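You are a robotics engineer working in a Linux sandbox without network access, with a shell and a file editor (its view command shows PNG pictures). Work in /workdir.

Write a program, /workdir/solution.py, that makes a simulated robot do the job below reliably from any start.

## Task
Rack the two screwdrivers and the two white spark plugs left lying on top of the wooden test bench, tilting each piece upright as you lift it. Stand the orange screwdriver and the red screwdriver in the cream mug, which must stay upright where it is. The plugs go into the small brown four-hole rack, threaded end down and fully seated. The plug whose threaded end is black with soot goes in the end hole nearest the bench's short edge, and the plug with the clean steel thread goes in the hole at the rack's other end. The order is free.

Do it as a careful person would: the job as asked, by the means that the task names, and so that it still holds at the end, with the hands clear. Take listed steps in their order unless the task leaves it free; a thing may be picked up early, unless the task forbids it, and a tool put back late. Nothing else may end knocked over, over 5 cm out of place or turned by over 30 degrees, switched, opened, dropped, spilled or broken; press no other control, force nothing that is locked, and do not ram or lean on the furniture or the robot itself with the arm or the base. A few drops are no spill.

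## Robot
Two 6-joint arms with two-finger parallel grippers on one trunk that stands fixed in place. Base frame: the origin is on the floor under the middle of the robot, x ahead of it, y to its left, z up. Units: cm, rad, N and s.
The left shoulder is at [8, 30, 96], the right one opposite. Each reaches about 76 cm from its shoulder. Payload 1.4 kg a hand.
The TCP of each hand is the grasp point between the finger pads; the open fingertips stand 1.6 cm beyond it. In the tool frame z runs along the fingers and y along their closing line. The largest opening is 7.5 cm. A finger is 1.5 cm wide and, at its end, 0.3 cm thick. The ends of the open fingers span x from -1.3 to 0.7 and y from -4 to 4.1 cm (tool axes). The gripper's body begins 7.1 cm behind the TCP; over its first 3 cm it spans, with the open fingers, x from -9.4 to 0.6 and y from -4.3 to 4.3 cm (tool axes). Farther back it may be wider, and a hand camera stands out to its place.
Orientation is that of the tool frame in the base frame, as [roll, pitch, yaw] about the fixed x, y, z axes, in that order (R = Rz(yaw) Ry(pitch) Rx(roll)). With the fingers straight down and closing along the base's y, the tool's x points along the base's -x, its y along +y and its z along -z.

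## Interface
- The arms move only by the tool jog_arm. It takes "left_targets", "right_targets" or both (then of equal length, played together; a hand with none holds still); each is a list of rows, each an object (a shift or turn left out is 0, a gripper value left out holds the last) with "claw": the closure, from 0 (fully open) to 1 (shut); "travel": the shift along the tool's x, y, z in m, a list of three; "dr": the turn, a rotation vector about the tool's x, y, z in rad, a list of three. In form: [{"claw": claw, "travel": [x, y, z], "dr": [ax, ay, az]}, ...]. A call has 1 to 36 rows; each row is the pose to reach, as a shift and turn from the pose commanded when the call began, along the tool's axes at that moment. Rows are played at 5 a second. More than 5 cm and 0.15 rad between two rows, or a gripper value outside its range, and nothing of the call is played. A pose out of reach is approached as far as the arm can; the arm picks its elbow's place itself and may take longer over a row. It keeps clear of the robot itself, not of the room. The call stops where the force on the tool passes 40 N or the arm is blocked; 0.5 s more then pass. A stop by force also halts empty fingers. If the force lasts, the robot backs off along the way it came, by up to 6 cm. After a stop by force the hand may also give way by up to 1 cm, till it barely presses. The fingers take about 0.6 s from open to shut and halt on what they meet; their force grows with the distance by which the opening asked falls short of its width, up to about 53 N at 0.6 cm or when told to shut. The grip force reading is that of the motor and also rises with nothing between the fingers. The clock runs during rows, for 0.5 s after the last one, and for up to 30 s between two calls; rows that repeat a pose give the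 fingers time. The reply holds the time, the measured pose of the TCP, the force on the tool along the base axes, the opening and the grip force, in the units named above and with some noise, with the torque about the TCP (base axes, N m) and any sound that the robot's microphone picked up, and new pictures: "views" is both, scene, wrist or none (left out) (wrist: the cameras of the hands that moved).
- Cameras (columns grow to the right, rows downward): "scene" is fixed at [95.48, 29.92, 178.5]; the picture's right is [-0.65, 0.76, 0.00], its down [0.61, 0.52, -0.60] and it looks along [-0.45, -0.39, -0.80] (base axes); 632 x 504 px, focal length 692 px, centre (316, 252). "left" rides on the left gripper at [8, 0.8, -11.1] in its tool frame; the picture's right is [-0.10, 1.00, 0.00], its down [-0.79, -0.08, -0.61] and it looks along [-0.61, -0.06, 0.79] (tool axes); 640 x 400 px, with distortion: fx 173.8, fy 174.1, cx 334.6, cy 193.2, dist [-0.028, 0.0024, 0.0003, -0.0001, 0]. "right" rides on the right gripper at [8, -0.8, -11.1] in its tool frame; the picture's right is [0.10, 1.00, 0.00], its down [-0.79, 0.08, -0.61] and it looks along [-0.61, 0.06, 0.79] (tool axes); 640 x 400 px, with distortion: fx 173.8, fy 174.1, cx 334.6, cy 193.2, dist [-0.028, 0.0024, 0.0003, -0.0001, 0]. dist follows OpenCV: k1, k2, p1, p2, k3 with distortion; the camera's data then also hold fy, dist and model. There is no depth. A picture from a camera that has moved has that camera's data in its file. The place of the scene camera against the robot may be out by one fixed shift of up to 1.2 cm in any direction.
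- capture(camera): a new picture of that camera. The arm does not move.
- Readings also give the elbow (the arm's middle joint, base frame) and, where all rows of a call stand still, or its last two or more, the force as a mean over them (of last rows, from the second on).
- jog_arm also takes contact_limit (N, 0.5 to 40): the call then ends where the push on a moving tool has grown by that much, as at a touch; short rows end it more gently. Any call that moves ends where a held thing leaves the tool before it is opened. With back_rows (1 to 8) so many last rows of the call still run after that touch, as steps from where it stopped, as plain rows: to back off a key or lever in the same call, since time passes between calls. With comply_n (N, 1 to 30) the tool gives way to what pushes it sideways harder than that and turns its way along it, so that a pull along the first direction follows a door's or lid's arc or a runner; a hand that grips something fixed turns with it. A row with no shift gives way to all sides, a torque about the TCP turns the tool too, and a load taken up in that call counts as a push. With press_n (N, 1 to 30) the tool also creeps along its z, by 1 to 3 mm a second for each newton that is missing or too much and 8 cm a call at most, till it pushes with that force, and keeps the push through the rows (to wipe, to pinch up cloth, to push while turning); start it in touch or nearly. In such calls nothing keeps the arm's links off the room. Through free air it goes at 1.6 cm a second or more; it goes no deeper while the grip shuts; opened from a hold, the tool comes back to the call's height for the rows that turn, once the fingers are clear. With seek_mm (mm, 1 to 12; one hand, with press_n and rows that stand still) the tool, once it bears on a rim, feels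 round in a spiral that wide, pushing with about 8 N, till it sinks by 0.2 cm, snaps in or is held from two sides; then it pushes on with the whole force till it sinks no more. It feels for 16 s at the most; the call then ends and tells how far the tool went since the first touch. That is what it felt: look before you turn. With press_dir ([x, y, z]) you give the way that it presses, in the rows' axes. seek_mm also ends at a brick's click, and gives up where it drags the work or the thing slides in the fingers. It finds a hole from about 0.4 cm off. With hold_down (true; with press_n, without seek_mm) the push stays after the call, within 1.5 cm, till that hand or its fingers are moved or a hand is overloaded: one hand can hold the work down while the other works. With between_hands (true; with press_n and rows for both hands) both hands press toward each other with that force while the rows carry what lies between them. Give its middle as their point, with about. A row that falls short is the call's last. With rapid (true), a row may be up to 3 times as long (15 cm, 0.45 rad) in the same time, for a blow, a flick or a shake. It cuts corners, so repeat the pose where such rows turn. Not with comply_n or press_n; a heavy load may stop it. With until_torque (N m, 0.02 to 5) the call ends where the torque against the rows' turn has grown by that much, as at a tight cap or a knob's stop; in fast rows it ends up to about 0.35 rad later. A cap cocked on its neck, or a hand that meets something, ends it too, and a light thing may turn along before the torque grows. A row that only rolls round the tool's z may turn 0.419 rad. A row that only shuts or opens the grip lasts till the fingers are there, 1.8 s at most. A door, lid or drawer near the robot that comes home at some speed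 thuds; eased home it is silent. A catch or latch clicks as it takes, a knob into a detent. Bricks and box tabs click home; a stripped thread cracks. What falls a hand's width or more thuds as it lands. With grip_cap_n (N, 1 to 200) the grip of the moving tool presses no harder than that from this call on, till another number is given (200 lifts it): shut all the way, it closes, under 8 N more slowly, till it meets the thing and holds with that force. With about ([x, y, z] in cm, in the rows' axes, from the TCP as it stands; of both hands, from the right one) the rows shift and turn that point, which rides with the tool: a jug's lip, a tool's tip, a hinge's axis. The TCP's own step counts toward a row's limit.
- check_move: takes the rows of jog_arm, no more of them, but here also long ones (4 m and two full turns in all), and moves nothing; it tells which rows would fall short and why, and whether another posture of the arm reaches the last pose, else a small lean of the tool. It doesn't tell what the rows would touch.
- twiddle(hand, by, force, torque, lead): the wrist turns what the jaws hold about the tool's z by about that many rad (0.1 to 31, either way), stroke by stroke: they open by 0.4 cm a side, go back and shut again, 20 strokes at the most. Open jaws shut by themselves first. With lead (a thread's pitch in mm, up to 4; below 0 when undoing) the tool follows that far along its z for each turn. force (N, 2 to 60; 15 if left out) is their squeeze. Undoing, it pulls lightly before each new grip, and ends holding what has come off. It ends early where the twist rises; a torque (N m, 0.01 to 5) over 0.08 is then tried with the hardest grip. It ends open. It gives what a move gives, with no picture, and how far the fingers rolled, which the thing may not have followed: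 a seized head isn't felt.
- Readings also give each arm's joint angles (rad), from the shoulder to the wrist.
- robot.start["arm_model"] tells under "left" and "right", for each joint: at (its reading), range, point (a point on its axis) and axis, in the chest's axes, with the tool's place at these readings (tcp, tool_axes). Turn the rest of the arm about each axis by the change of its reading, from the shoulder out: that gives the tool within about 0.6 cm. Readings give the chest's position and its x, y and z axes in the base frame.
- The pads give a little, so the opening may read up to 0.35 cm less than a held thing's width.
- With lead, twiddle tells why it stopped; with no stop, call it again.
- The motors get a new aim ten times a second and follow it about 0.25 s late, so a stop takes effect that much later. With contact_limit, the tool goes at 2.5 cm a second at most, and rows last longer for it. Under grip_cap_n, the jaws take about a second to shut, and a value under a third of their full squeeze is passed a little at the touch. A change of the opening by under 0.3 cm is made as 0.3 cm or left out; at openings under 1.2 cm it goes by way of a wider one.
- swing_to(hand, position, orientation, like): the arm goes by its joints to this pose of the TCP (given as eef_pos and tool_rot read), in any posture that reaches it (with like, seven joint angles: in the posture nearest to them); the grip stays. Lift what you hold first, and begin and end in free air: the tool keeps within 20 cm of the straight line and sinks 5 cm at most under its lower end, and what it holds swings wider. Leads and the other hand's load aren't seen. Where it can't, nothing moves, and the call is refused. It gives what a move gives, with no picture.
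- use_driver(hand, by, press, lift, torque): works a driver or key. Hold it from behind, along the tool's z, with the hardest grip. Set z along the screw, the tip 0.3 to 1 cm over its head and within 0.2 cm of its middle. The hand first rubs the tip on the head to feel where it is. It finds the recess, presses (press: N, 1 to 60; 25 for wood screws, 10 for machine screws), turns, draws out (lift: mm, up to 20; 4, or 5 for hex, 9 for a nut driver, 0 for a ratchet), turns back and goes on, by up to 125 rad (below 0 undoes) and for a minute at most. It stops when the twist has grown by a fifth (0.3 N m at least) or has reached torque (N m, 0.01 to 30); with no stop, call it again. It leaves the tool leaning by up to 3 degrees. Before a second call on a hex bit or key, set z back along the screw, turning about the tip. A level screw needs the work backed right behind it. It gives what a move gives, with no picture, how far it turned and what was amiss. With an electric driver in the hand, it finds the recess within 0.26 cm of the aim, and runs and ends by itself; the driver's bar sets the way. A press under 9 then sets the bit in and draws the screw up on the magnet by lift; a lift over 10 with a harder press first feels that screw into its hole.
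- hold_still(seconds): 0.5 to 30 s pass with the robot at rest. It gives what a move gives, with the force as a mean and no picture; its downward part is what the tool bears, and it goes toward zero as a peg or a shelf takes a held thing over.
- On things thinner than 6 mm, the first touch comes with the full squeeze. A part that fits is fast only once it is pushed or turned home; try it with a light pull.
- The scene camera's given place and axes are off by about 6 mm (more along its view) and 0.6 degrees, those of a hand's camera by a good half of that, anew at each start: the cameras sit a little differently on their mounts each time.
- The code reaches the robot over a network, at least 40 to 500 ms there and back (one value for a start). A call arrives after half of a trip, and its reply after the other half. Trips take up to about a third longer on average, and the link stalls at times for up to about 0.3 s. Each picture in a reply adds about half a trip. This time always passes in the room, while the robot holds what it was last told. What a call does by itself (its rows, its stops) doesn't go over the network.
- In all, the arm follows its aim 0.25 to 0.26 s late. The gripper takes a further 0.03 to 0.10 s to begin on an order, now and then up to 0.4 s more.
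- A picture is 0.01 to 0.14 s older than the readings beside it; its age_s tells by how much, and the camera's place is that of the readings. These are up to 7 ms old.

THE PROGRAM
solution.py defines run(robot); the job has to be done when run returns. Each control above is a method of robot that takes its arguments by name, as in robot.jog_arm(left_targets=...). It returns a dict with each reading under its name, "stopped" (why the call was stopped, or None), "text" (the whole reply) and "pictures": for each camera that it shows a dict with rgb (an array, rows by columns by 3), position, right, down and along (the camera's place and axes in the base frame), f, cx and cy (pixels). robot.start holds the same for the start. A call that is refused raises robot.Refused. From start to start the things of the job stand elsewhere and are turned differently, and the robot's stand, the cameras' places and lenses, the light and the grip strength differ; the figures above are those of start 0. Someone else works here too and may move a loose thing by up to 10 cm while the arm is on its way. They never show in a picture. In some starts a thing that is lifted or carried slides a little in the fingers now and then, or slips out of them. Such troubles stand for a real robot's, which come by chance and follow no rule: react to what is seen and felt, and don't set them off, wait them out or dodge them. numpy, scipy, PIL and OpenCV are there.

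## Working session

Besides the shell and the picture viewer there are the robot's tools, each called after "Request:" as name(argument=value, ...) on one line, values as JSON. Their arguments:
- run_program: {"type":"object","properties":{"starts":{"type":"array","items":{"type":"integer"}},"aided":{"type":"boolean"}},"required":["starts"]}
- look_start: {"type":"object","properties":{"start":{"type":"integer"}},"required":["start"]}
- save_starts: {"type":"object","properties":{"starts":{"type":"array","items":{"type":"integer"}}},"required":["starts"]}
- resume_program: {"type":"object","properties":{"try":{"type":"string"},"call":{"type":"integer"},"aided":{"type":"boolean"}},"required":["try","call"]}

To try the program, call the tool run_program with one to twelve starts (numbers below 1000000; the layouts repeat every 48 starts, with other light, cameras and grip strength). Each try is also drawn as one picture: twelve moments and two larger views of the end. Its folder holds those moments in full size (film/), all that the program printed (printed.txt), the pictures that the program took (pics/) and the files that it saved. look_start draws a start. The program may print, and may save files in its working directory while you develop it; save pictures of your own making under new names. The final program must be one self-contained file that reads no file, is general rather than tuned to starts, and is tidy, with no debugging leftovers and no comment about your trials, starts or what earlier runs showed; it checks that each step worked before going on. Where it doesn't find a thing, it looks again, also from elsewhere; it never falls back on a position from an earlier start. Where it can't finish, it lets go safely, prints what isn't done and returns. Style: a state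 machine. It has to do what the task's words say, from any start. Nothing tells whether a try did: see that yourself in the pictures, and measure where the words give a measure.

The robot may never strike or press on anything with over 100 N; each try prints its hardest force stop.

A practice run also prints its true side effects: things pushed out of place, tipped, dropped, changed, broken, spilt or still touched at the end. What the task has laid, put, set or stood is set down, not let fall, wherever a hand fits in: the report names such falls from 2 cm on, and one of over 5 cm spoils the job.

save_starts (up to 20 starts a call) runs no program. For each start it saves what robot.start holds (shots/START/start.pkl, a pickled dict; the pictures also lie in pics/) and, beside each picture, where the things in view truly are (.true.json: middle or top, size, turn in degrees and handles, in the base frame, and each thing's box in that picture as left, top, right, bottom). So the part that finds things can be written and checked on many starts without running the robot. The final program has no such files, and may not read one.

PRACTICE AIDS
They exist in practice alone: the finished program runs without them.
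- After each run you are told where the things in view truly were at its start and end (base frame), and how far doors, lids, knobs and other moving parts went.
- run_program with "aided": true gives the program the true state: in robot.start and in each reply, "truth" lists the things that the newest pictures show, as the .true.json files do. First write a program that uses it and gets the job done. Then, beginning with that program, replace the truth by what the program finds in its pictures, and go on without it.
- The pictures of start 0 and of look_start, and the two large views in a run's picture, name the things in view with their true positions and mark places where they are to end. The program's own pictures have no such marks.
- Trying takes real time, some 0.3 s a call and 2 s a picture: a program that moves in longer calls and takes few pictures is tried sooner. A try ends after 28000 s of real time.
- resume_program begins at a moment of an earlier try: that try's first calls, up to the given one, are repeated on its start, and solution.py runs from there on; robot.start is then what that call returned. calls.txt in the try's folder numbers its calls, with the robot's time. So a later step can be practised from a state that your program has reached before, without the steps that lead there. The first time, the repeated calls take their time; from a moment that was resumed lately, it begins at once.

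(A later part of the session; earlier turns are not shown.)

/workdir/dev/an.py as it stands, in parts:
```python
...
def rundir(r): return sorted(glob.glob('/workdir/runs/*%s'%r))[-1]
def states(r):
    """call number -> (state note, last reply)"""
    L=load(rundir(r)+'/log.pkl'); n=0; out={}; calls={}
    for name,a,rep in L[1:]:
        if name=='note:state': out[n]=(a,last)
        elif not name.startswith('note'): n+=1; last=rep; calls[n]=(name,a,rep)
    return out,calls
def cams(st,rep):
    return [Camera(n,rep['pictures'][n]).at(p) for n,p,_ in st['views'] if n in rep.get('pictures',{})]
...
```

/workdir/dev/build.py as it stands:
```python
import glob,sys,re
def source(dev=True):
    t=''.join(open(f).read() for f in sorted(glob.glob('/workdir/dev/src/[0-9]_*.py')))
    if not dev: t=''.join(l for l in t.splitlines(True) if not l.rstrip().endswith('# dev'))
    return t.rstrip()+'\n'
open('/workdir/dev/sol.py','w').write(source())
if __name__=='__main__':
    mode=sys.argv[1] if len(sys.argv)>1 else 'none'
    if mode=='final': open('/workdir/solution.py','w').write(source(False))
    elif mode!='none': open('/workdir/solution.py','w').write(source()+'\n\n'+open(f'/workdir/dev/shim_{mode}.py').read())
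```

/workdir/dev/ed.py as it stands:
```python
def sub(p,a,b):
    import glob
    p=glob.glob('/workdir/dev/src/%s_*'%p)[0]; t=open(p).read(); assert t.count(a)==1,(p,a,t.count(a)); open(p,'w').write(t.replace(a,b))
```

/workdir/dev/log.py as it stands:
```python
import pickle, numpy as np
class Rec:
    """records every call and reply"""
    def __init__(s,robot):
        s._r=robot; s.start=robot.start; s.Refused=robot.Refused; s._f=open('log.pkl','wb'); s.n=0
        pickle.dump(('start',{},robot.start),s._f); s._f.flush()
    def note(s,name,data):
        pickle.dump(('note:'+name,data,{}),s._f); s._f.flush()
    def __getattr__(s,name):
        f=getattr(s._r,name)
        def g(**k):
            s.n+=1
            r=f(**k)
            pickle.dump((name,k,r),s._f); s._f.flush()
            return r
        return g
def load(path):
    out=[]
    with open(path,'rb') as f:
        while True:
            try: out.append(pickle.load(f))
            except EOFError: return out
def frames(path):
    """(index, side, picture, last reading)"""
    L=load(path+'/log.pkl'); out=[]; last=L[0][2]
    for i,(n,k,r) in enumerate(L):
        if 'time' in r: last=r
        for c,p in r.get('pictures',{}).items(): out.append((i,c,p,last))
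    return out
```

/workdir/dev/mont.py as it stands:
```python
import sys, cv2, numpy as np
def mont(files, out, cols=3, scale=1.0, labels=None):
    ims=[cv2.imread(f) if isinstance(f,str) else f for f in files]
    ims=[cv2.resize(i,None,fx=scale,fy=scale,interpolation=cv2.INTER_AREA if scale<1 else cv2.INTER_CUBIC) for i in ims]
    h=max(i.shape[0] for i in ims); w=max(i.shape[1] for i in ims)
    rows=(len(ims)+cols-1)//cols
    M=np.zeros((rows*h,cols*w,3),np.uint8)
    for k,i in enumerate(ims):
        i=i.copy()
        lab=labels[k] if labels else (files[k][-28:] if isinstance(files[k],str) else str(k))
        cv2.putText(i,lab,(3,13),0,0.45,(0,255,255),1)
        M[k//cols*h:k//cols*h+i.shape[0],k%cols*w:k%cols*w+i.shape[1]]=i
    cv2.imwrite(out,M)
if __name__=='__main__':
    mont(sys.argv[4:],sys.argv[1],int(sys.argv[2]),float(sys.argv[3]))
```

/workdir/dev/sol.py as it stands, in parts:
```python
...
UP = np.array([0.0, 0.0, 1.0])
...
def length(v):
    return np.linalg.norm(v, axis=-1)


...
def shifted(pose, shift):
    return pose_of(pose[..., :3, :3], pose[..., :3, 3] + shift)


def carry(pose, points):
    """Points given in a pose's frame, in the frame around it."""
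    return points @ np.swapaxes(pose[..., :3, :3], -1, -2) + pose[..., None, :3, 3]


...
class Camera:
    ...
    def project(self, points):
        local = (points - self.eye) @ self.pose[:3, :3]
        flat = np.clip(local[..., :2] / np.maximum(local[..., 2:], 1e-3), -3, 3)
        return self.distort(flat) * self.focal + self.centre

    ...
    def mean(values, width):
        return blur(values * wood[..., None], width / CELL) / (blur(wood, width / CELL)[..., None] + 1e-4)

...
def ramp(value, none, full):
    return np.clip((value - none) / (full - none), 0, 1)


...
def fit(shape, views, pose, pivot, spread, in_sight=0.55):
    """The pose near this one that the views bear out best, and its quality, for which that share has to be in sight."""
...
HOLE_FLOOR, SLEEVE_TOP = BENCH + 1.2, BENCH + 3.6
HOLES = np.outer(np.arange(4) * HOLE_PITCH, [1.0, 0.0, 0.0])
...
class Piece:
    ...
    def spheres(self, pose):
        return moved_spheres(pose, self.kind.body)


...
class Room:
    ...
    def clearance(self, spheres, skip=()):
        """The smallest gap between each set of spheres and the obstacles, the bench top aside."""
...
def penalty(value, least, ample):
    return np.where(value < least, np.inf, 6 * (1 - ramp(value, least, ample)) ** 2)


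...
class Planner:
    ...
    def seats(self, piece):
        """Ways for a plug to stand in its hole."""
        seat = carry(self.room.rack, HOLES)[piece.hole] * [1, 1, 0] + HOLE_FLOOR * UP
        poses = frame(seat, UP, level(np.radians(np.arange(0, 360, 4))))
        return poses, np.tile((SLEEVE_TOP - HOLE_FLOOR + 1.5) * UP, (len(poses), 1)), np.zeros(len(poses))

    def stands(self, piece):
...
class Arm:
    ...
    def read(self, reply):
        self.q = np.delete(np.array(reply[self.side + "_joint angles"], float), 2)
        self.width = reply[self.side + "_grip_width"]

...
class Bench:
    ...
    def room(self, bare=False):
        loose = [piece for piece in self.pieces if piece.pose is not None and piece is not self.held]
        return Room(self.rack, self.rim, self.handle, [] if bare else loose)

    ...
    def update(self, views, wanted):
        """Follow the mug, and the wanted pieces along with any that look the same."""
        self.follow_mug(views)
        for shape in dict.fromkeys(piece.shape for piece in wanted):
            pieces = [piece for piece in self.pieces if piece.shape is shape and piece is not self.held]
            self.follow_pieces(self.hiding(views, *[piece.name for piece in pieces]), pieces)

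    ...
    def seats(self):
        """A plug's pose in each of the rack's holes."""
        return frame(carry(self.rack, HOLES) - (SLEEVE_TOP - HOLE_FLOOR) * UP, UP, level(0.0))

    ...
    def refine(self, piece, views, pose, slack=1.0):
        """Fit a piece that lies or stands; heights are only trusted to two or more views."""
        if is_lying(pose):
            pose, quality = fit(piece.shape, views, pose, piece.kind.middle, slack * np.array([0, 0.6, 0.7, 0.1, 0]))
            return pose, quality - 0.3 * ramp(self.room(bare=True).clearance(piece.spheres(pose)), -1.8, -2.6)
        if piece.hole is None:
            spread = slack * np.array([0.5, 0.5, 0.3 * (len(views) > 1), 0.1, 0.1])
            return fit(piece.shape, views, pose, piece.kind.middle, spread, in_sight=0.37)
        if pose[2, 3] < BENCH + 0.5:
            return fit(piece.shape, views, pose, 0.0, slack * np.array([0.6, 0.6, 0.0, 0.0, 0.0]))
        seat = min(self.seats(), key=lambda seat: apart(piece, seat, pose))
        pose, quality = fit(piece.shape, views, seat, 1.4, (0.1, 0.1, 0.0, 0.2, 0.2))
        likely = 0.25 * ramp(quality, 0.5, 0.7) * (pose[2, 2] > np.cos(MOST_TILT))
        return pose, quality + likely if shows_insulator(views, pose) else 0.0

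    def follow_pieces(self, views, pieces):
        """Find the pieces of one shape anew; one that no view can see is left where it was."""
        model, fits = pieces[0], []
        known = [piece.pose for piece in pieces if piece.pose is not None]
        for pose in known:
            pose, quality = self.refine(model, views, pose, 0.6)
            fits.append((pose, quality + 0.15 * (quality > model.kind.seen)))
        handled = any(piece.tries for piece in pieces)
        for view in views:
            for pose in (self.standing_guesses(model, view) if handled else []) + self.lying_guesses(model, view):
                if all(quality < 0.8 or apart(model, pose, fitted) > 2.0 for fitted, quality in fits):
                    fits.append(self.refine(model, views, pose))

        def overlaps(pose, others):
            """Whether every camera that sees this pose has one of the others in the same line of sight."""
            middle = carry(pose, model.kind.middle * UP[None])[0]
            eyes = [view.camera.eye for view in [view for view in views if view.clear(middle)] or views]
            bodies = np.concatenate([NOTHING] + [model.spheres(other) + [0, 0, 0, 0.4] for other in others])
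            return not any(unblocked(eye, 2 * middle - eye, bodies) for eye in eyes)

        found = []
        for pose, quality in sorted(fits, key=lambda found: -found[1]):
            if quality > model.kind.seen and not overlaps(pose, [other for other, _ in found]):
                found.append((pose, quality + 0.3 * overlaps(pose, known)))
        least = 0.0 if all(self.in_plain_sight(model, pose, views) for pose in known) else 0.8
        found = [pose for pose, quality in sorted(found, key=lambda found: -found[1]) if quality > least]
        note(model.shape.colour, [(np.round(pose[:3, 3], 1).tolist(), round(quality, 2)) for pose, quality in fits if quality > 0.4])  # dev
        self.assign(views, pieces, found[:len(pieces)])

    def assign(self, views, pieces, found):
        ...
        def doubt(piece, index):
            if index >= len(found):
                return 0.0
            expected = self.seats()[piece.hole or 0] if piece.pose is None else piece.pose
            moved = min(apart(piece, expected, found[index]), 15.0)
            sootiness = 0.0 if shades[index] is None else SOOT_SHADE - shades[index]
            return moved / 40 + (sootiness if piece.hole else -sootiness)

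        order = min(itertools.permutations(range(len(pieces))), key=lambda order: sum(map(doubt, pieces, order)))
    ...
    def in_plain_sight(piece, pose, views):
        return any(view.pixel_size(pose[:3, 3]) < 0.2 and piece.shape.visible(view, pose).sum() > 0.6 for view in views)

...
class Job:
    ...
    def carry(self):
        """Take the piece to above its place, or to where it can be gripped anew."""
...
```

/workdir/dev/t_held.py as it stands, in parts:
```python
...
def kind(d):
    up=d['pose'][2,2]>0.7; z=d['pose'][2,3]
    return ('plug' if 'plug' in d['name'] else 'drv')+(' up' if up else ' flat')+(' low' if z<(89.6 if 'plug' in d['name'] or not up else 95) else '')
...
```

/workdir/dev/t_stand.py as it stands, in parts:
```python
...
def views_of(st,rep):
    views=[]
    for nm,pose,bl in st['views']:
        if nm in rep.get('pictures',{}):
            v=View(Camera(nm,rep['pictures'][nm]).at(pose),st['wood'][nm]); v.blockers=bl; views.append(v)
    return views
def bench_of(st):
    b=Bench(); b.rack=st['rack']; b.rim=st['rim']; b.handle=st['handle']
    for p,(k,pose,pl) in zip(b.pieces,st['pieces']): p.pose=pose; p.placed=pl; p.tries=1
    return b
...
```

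```bash
cd /workdir/runs; awk '$1>=100 && $1<=170 || $1>=240' 020_start71/notes.txt | grep -E "STATE (release|look|choose|carry)|grasp|setdown|^[0-9]+ 2 |shades|cpu|short" | sed -E 's/\[\[ora.*\[red[^]]*\] (True|False)\]//' | cut -c1-210 | awk '$1>=121' | head -90
```

```text
121 short [-0.07 -0.01 -0.06]
121 STATE release clean plug right
125 2 [[[63.30 7.20 87.20] 1.24] [[43.80 -4.90 87.00] 1.55] [[43.60 -16.10 87.00] 0.53] [[43.80 -16.20 87.00] 0.53] [[60.20 12.20 87.00] 0.57]]
125 shades [-0.98 None]
125 cpu 67.52  [cle [63.3  7.2 87.2] True] [soo [43.8 -4.9 87. ] False]]
125 STATE look clean plug right
128 2 [[[63.30 7.20 87.20] 1.46] [[43.80 -4.90 87.00] 1.56] [[43.80 -16.20 87.00] 0.52] [[60.20 12.20 87.00] 0.56] [[64.80 5.30 87.00] 0.49]]
128 shades [-0.95 None]
128 cpu 68.92  [cle [63.3  7.2 87.2] True] [soo [43.8 -4.9 87. ] False]]
128 STATE choose clean plug right
128 grasp sooty plug right 0.00 [ 0.9   0.   -0.44] [-0.9   0.    5.87] 3.80
131 2 [[[63.20 7.20 87.20] 1.28] [[43.80 -4.80 87.00] 1.14] [[43.90 -12.10 87.00] 0.47] [[60.00 12.70 87.00] 0.52] [[43.70 -9.40 86.00] 0.68] [[73.50 14.90 87.00] 0.57] [[67.70 10.50 87.00] 0.58] [[68.00 10.40 
131 shades [None -0.99]
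131 cpu 72.50  [cle [63.2  7.2 87.2] True] [soo [43.8 -4.8 87. ] False]]
133 2 [[[63.30 7.20 87.20] 1.46] [[43.80 -4.90 87.00] 1.03] [[60.70 11.80 87.00] 0.43] [[60.20 12.20 87.00] 0.57] [[85.10 32.30 87.00] 0.63] [[43.90 -10.50 86.00] 0.49] [[74.60 -7.30 86.00] 0.51]]
133 shades [None -0.82]
133 cpu 75.26  [cle [63.3  7.2 87.2] True] [soo [43.8 -4.9 87. ] False]]
137 cpu 76.09  [cle [63.3  7.2 87.2] True] [soo [43.9 -4.9 91.3] False]]
137 STATE carry sooty plug right
137 setdown True 0.67 [48.33  7.17 87.2 ] [0. 0. 1.]
140 cpu 77.07  [cle [63.3  7.2 87.2] True] [soo [48.7  7.1 93.6] False]]
142 cpu 78.15  [cle [63.3  7.2 87.2] True] [soo [48.4  7.2 91.3] False]]
146 short [ 0.   -0.08  0.13]
146 STATE release sooty plug right
150 2 [[[63.20 7.20 87.20] 1.29] [[48.30 7.30 87.20] 0.43] [[48.30 7.30 87.20] 0.43] [[60.20 12.20 87.00] 0.48] [[85.10 32.30 87.00] 0.61] [[48.30 7.30 87.20] 0.43]]
150 shades [None -0.32]
150 cpu 81.19  [cle [85.1 32.3 87. ] False] [soo [63.2  7.2 87.2] False]]
150 STATE look sooty plug right
153 2 [[[85.20 32.30 87.00] 0.83] [[63.30 7.20 87.20] 1.46] [[48.30 7.10 87.20] 1.28] [[42.50 12.70 87.00] 0.49] [[44.20 11.70 87.00] 0.43] [[59.90 12.60 87.00] 0.66] [[50.10 6.10 87.00] 0.54]]
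153 shades [None None]
153 cpu 82.79  [cle [48.3  7.1 87.2] False] [soo [63.3  7.2 87.2] False]]
153 STATE choose sooty plug right
153 grasp clean plug right 0.00 [ 0.9  -0.   -0.44] [-0.64  0.    5.87] 3.80
156 2 [[[48.50 7.20 87.20] 1.31] [[63.30 7.20 87.20] 1.21]]
156 shades [None None]
156 cpu 85.45  [cle [48.5  7.2 87.2] False] [soo [63.3  7.2 87.2] False]]
158 2 [[[48.30 7.10 87.20] 1.20] [[63.30 7.20 87.20] 1.09] [[60.00 12.70 87.00] 0.42]]
158 shades [None None]
158 cpu 88.49  [cle [48.3  7.1 87.2] False] [soo [63.3  7.2 87.2] False]]
165 cpu 89.63  [cle [48.2  7.2 90.8] False] [soo [63.3  7.2 87.2] False]]
165 STATE carry clean plug right
165 setdown True 0.00 [63.33  7.21 87.2 ] [0. 0. 1.]
167 cpu 90.67  [cle [63.9  7.3 95.4] False] [soo [63.3  7.2 87.2] False]]
243 cpu 104.16  [cle [63.8  7.4 91.5] False] [soo [63.3  7.2 87.2] False]]
249 short [0.7  0.22 4.22]
250 STATE carry clean plug right
250 setdown False 9.00 [46.71 -2.17 87.23] [ 0.26 -0.97  0.  ]
253 cpu 105.69  [cle [45.8 -2.4 92.2] False] [soo [63.3  7.2 87.2] False]]
255 cpu 106.70  [cle [46.6 -2.2 91.4] False] [soo [63.3  7.2 87.2] False]]
258 short [0.17 0.09 0.04]
258 STATE release clean plug right
262 2 [[[46.30 -2.30 87.00] 1.00] [[63.70 6.90 87.30] 1.06] [[63.70 6.90 87.30] 0.91] [[57.30 14.60 87.00] 0.41] [[85.00 32.30 87.00] 0.58] [[63.70 6.90 87.30] 0.91] [[48.40 -7.70 86.00] 0.65] [[49.20 -11.00 87
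262 shades [None -1.05]
262 cpu 110.66  [cle [63.7  6.9 87.3] False] [soo [46.3 -2.3 87. ] False]]
262 STATE look clean plug right
265 2 [[[63.70 6.90 87.30] 1.20] [[46.30 -2.20 87.00] 1.45] [[63.70 6.90 87.30] 1.05] [[49.90 -8.20 86.00] 0.51] [[64.20 6.30 87.00] 0.70] [[49.90 -10.50 87.00] 0.73] [[49.90 -10.50 87.00] 0.73] [[58.20 13.00 8
265 shades [-1.04 None]
265 cpu 111.96  [cle [63.7  6.9 87.3] False] [soo [46.3 -2.2 87. ] False]]
265 STATE choose clean plug right
265 grasp clean plug right 0.65 [ 0.31  0.84 -0.44] [-0.22 -0.6   5.87] 3.80
268 2 [[[63.70 6.90 87.30] 1.00] [[46.30 -2.30 87.00] 1.02] [[63.70 6.90 87.30] 0.85] [[50.00 -8.20 86.00] 0.80] [[50.20 -10.40 87.00] 0.71] [[49.50 -9.80 87.00] 0.67] [[57.20 14.00 87.00] 0.53] [[63.70 6.90 87
268 shades [None None]
268 cpu 114.30  [cle [63.7  6.9 87.3] False] [soo [46.3 -2.3 87. ] False]]
270 2 [[[63.70 6.90 87.30] 0.99] [[46.30 -2.20 87.00] 1.28] [[48.60 6.40 87.50] 0.62] [[63.70 6.90 87.30] 0.84] [[50.00 -8.20 86.00] 0.50] [[64.30 6.20 87.00] 0.41] [[49.90 -10.50 87.00] 0.73] [[49.90 -10.50 87
270 shades [None None]
270 cpu 115.97  [cle [63.7  6.9 87.3] False] [soo [46.3 -2.2 87. ] False]]
274 cpu 116.97  [cle [62.8  7.5 91. ] False] [soo [46.3 -2.2 87. ] False]]
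274 STATE carry clean plug right
274 setdown True 0.00 [63.33  7.21 87.2 ] [0. 0. 1.]
276 cpu 118.09  [cle [63.5  7.1 93.8] False] [soo [46.3 -2.2 87. ] False]]
281 cpu 119.22  [cle [63.3  7.2 91. ] False] [soo [46.3 -2.2 87. ] False]]
284 short [-0.04  0.07  0.15]
284 STATE release clean plug right
288 2 [[[63.30 7.20 87.20] 1.29] [[46.30 -2.20 87.00] 1.46] [[49.90 -8.20 86.00] 0.52] [[49.90 -10.50 87.00] 0.72] [[49.90 -10.50 87.00] 0.72] [[60.80 11.80 87.00] 0.41]]
288 shades [-1.02 None]
288 cpu 121.64  [cle [63.3  7.2 87.2] True] [soo [46.3 -2.2 87. ] False]]
288 STATE look clean plug right
291 2 [[[63.30 7.10 87.20] 1.47] [[46.30 -2.20 87.00] 1.45] [[49.90 -8.20 86.00] 0.50] [[49.90 -10.50 87.00] 0.73] [[65.40 5.70 87.00] 0.40] [[49.90 -10.50 87.00] 0.73] [[60.80 12.00 87.00] 0.49]]
291 shades [None -1.04]
291 cpu 122.86  [cle [63.3  7.1 87.2] True] [soo [46.3 -2.2 87. ] False]]
291 STATE choose clean plug right
291 grasp sooty plug right 0.93 [ 0.9   0.   -0.44] [-0.9   0.    5.87] 3.80
294 2 [[[63.30 7.20 87.20] 1.31] [[46.30 -2.20 87.00] 0.91] [[85.10 32.30 87.00] 0.62] [[48.00 -7.00 86.00] 0.76] [[68.70 18.70 86.00] 0.58] [[72.90 14.40 87.00] 0.57] [[65.10 9.10 87.00] 0.45] [[65.20 8.90 87.
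294 shades [None -0.99]
294 cpu 125.68  [cle [63.3  7.2 87.2] True] [soo [46.3 -2.2 87. ] False]]
296 2 [[[63.30 7.20 87.20] 1.29] [[46.40 -2.30 87.00] 1.01] [[85.00 32.30 87.00] 0.59] [[48.10 -6.80 86.00] 0.59] [[73.30 14.90 87.00] 0.54] [[67.70 11.00 87.00] 0.58] [[68.00 10.70 87.00] 0.54] [[76.30 16.80 8
296 shades [None -0.96]
296 cpu 129.09  [cle [63.3  7.2 87.2] True] [soo [46.4 -2.3 87. ] False]]
301 cpu 130.04  [cle [63.3  7.2 87.2] True] [soo [46.6 -2.3 91.5] False]]
301 STATE carry sooty plug right
```

```bash
cd /workdir/dev; ls ../runs/020_start71/snap | awk -F_ '$1>=118 && $1<=172' | tr '\n' ' '; python - <<'E'
from an import *
S,C=states('020_start71')
ims=[];lab=[]
for n in (109,125,128,133,150,153,156,158,165,167):
    st,rep=S[n]
    mid=carry(st['rack'],HOLES).mean(0) if n not in (109,133) else carry([p for k,p,_ in st['pieces'] if k.startswith('cle' if n==109 else 'soo')][0],np.array([[0,0,4.]]))[0]
    for c in cams(st,rep):
        px=c.project(mid); half=(14 if n not in (109,133) else 7)*c.focal[0]/length(mid-c.eye)
        im=np.ascontiguousarray(c.rgb[...,::-1].astype(np.uint8))
        U,V=np.meshgrid(np.linspace(-half,half,250),np.linspace(-half,half,250))
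        ims.append(cv2.remap(im,(np.dstack([U,V])+px).astype(np.float32),None,cv2.INTER_CUBIC)); lab.append('%d %s'%(n,c.name))
mont(ims,'m1.png',5,1.0,lab)
E
```

```text
118_right.jpg 118_scene.jpg 125_right.jpg 125_scene.jpg 128_scene.jpg 131_right.jpg 131_scene.jpg 133_right.jpg 133_scene.jpg 137_right.jpg 137_scene.jpg 140_right.jpg 140_scene.jpg 142_right.jpg 142_scene.jpg 150_right.jpg 150_scene.jpg 153_scene.jpg 156_right.jpg 156_scene.jpg 158_right.jpg 158_scene.jpg 165_right.jpg 165_scene.jpg 167_right.jpg 167_scene.jpg 172_right.jpg 172_scene.jpg 
```

View /workdir/dev/m1.png

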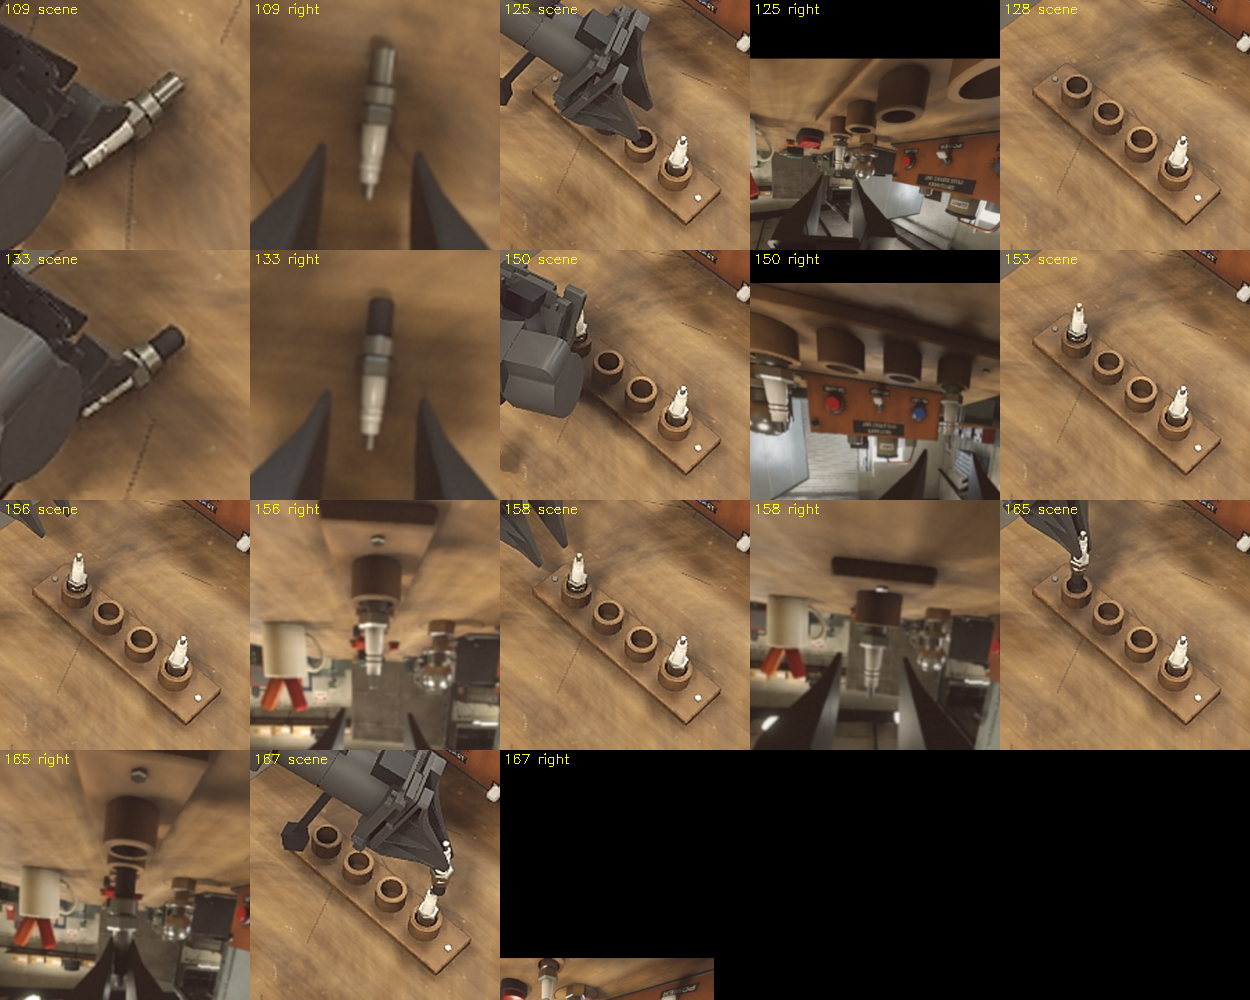

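```bash
cd /workdir/dev; cp -r src src_v6; python - <<'E'
from ed import sub
sub('6','''            return fit(piece.shape, views, pose, piece.kind.middle, spread, in_sight=0.37)
''','''            pose, quality = fit(piece.shape, views, pose, piece.kind.middle, spread, in_sight=0.37)
            return pose, quality + 0.25 * ramp(quality, 0.5, 0.7) * piece.placed
''')
sub('6','''        """Fit a piece that lies or stands; heights are only trusted to two or more views."""
''','''        """Fit a piece that lies or stands, favouring where it belongs; heights are only trusted to several views."""
''')
sub('6','''        least = 0.0 if all(self.in_plain_sight(model, pose, views) for pose in known) else 0.8
''','''        lost = len(known) < len(pieces) and all(self.in_plain_sight(model, pose, views) for pose in known)
        least = 0.0 if lost else 0.8
''')
sub('6','''            return moved / 40 + (sootiness if piece.hole else -sootiness)
''','''            stayed = piece.placed and moved < 2.0
            return moved / 40 + (sootiness if piece.hole else -sootiness) - 2.0 * stayed
''')
sub('4','''        """Ways for a plug to stand in its hole."""
''','''        """Ways for a plug to stand in its hole, if nothing else is in or over it."""
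''')
sub('4','''        return poses, np.tile((SLEEVE_TOP - HOLE_FLOOR + 1.5) * UP, (len(poses), 1)), np.zeros(len(poses))
''','''        cost = penalty(self.room.clearance(piece.spheres(poses), ["rack", piece.name]), -0.5, 0.5)
        return poses, np.tile((SLEEVE_TOP - HOLE_FLOOR + 1.5) * UP, (len(poses), 1)), cost
''')
E
python build.py dev; cat t_replay.py | head -60; cat > t_two2.py <<'E'
from t_stand import *
S,C=states('020_start71')
b=bench_of(S[142][0]); b.pieces[3].pose=b.seats()[0]; b.pieces[3].placed=True
for n in (150,153):
    b.update(views_of(*S[n]),b.pieces[2:]); print(n,[(p.name,None if p.pose is None else p.pose[:3,3],p.placed) for p in b.pieces[2:]])
S,C=states('020_start65'); ks=[k for k in S if k<49]
b=bench_of(S[ks[-1]][0]); p=b.pieces[1]; p.pose=shifted(p.pose,np.array([70.8,-15.3,87.2])-p.pose[:3,3]); p.placed=True
for n in (49,52,66,94,122,189,192):
    b.update(views_of(*S[n]),b.pieces[:2]); print(n,[(p.name,None if p.pose is None else p.pose[:3,3],p.placed) for p in b.pieces[:2]])
E
python t_two2.py
```

```text
from t_stand import *
def errs(b,T):
    out=[]
    for p in b.pieces:
        if p.pose is None: out.append('%s MISSING'%p.name[:3]); continue
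        c=carry(p.pose,np.array([[0,0,4.1 if 'plug' in p.name else 8.5]]))[0]
        t=[t for t in T if 'centre' in t and ({'cle':'spare','soo':'fouled'}.get(p.name[:3],'screwdriver')) in t['name']]
        if not t: out.append('%s notruth'%p.name[:3]); continue
        e=min(length(np.array(x['centre'])-c) for x in t)
        if e>2.0: out.append('%s ERR %.1f'%(p.name[:3],e))
    return out
for r in sys.argv[1:]:
    S,C=states(r); last=None; cnt=0
    for n,(st,rep) in S.items():
        if len(st['views'])!=1 or st['held']: continue
        T=rep['truth']
        key=str([np.round(t['centre']) for t in T if 'screw' in t['name']])
        if key==last: continue
        last=key; cnt+=1
        b=bench_of(st); views=views_of(st,rep)
        for i in (0,1):
            keep=b.pieces[i].pose,b.pieces[i].placed
            b.pieces[i].pose=None; b.pieces[i].placed=False
            b.update(views,[b.pieces[i]])
            e=[x for x in errs(b,T) if x[:3]==b.pieces[i].name[:3]]
            if e: print(r,n,e)
            b.pieces[i].pose,b.pieces[i].placed=keep
    print(r,cnt)
150 [('clean plug', array([63.23,  7.15, 87.2 ]), True), ('sooty plug', None, False)]
153 [('clean plug', array([63.26,  7.19, 87.2 ]), True), ('sooty plug', array([48.31,  7.12, 87.2 ]), True)]
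49 [('orange screwdriver', array([ 40.7 , -11.31,  87.3 ]), False), ('red screwdriver', array([ 71.03, -14.68,  87.2 ]), True)]
52 [('orange screwdriver', array([ 40.69, -11.33,  87.3 ]), False), ('red screwdriver', array([ 70.78, -14.71,  87.28]), True)]
66 [('orange screwdriver', array([ 40.45, -10.88,  87.3 ]), False), ('red screwdriver', array([ 70.59, -15.22,  87.27]), True)]
94 [('orange screwdriver', array([ 73.69, -16.29,  87.05]), True), ('red screwdriver', array([ 70.18, -15.15,  87.44]), True)]
122 [('orange screwdriver', array([ 73.63, -16.2 ,  87.  ]), True), ('red screwdriver', array([ 70.28, -15.06,  87.42]), True)]
189 [('orange screwdriver', array([ 73.6 , -16.29,  87.01]), True), ('red screwdriver', array([ 70.4 , -15.08,  87.35]), True)]
192 [('orange screwdriver', array([ 73.53, -16.43,  87.05]), True), ('red screwdriver', array([ 70.39, -15.05,  87.36]), True)]
```

```bash
cd /workdir/dev; cat > scan.py <<'E'
from an import *
import re
def scan(r):
    S,C=states(r); out=[]; last={}
    for n,(st,rep) in S.items():
        T=rep.get('truth',[])
        for k,p,pl in st['pieces']:
            e=None
            if p is None: e='None'
            else:
                c=carry(p,np.array([[0,0,4.1 if 'plug' in k else 8.5]]))[0]
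                t=[t for t in T if 'centre' in t and ({'cle':'spare','soo':'fouled'}.get(k[:3],'screwdriver')) in t['name']]
                if len(t)==(1 if 'plug' in k else 2):
                    t=min(t,key=lambda t:length(np.array(t['centre'])-c)); d=length(np.array(t['centre'])-c)
                    if d>(2.3 if 'plug' in k else 3.2): e='err%.0f%s%s'%(d,'P' if pl else '','H' if st['held']==k else '')
            if e and (e[:3]!=(last.get(k) or '')[:3]): out.append('%d:%s:%s(%dv)'%(n,k[:3],e,len(st['views'])))
            last[k]=e
    t=open(rundir(r)+'/notes.txt').read()
    print(r,'picks',len(re.findall('STATE grip',t)),'search',len(re.findall('STATE search',t)),'peek',t.count('STATE peek'),'rec',t.count('STATE recover'),'carry',t.count('STATE carry'),' '.join(out))
for r in sys.argv[1:]: scan(os.path.basename(r))
E
python scan.py ../runs/01[67]_* ../runs/020_*
```

```text
016_start13 picks 11 search 0 peek 0 rec 3 carry 10 
016_start32 picks 6 search 0 peek 0 rec 0 carry 6 
016_start33 picks 9 search 0 peek 0 rec 1 carry 9 
016_start34 picks 8 search 0 peek 0 rec 0 carry 8 203:soo:None(2v)
016_start35 picks 5 search 0 peek 0 rec 0 carry 5 
016_start54 picks 11 search 0 peek 0 rec 3 carry 8 
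016_start56 picks 9 search 2 peek 0 rec 2 carry 11 193:soo:err22H(2v) 198:soo:None(1v)
016_start60 picks 7 search 0 peek 0 rec 0 carry 7 
017_start48 picks 4 search 0 peek 0 rec 0 carry 4 
017_start49 picks 9 search 0 peek 0 rec 1 carry 8 
017_start50 picks 7 search 0 peek 0 rec 0 carry 7 
017_start51 picks 10 search 0 peek 0 rec 2 carry 8 
017_start52 picks 7 search 0 peek 0 rec 0 carry 7 
017_start53 picks 8 search 0 peek 0 rec 2 carry 6 
017_start55 picks 8 search 1 peek 0 rec 1 carry 7 196:red:err16(1v) 232:red:err16(1v)
017_start56 picks 10 search 0 peek 0 rec 2 carry 9 
017_start57 picks 8 search 0 peek 0 rec 0 carry 9 
017_start58 picks 7 search 0 peek 0 rec 0 carry 7 
020_start119 picks 4 search 0 peek 0 rec 0 carry 4 
020_start134 picks 6 search 0 peek 0 rec 0 carry 6 
020_start61 picks 9 search 0 peek 0 rec 2 carry 8 
020_start62 picks 8 search 0 peek 0 rec 1 carry 8 
020_start63 picks 8 search 0 peek 0 rec 0 carry 8 
020_start64 picks 8 search 0 peek 0 rec 2 carry 6 
020_start65 picks 6 search 1 peek 0 rec 1 carry 5 49:red:err14(2v)
020_start66 picks 7 search 0 peek 0 rec 0 carry 7 
020_start67 picks 8 search 0 peek 0 rec 0 carry 8 
020_start68 picks 6 search 0 peek 0 rec 0 carry 6 
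020_start71 picks 8 search 0 peek 0 rec 0 carry 9 150:cle:err30(2v) 150:soo:err14(2v)
020_start86 picks 6 search 0 peek 0 rec 0 carry 6 
```

```bash
cd /workdir/dev; python - <<'E'
from t_stand import *
S,C=states('017_start55'); ks=[k for k in S if k<196]
b=bench_of(S[ks[-1]][0])
for n in [k for k in S if k>=196 and len(S[k][0]['views'])==1]:
    b.update(views_of(*S[n]),b.pieces[:2]); print(n,[(None if p.pose is None else p.pose[:3,3],p.placed) for p in b.pieces[:2]])
E
```

```text
196 [(array([70.52,  1.72, 87.02]), True), (array([70.87,  3.92, 87.17]), True)]
232 [(array([70.55,  1.73, 87.02]), True), (array([70.87,  4.04, 87.23]), True)]
240 [(array([70.59,  1.75, 87.01]), True), (array([70.89,  4.23, 87.33]), True)]
```

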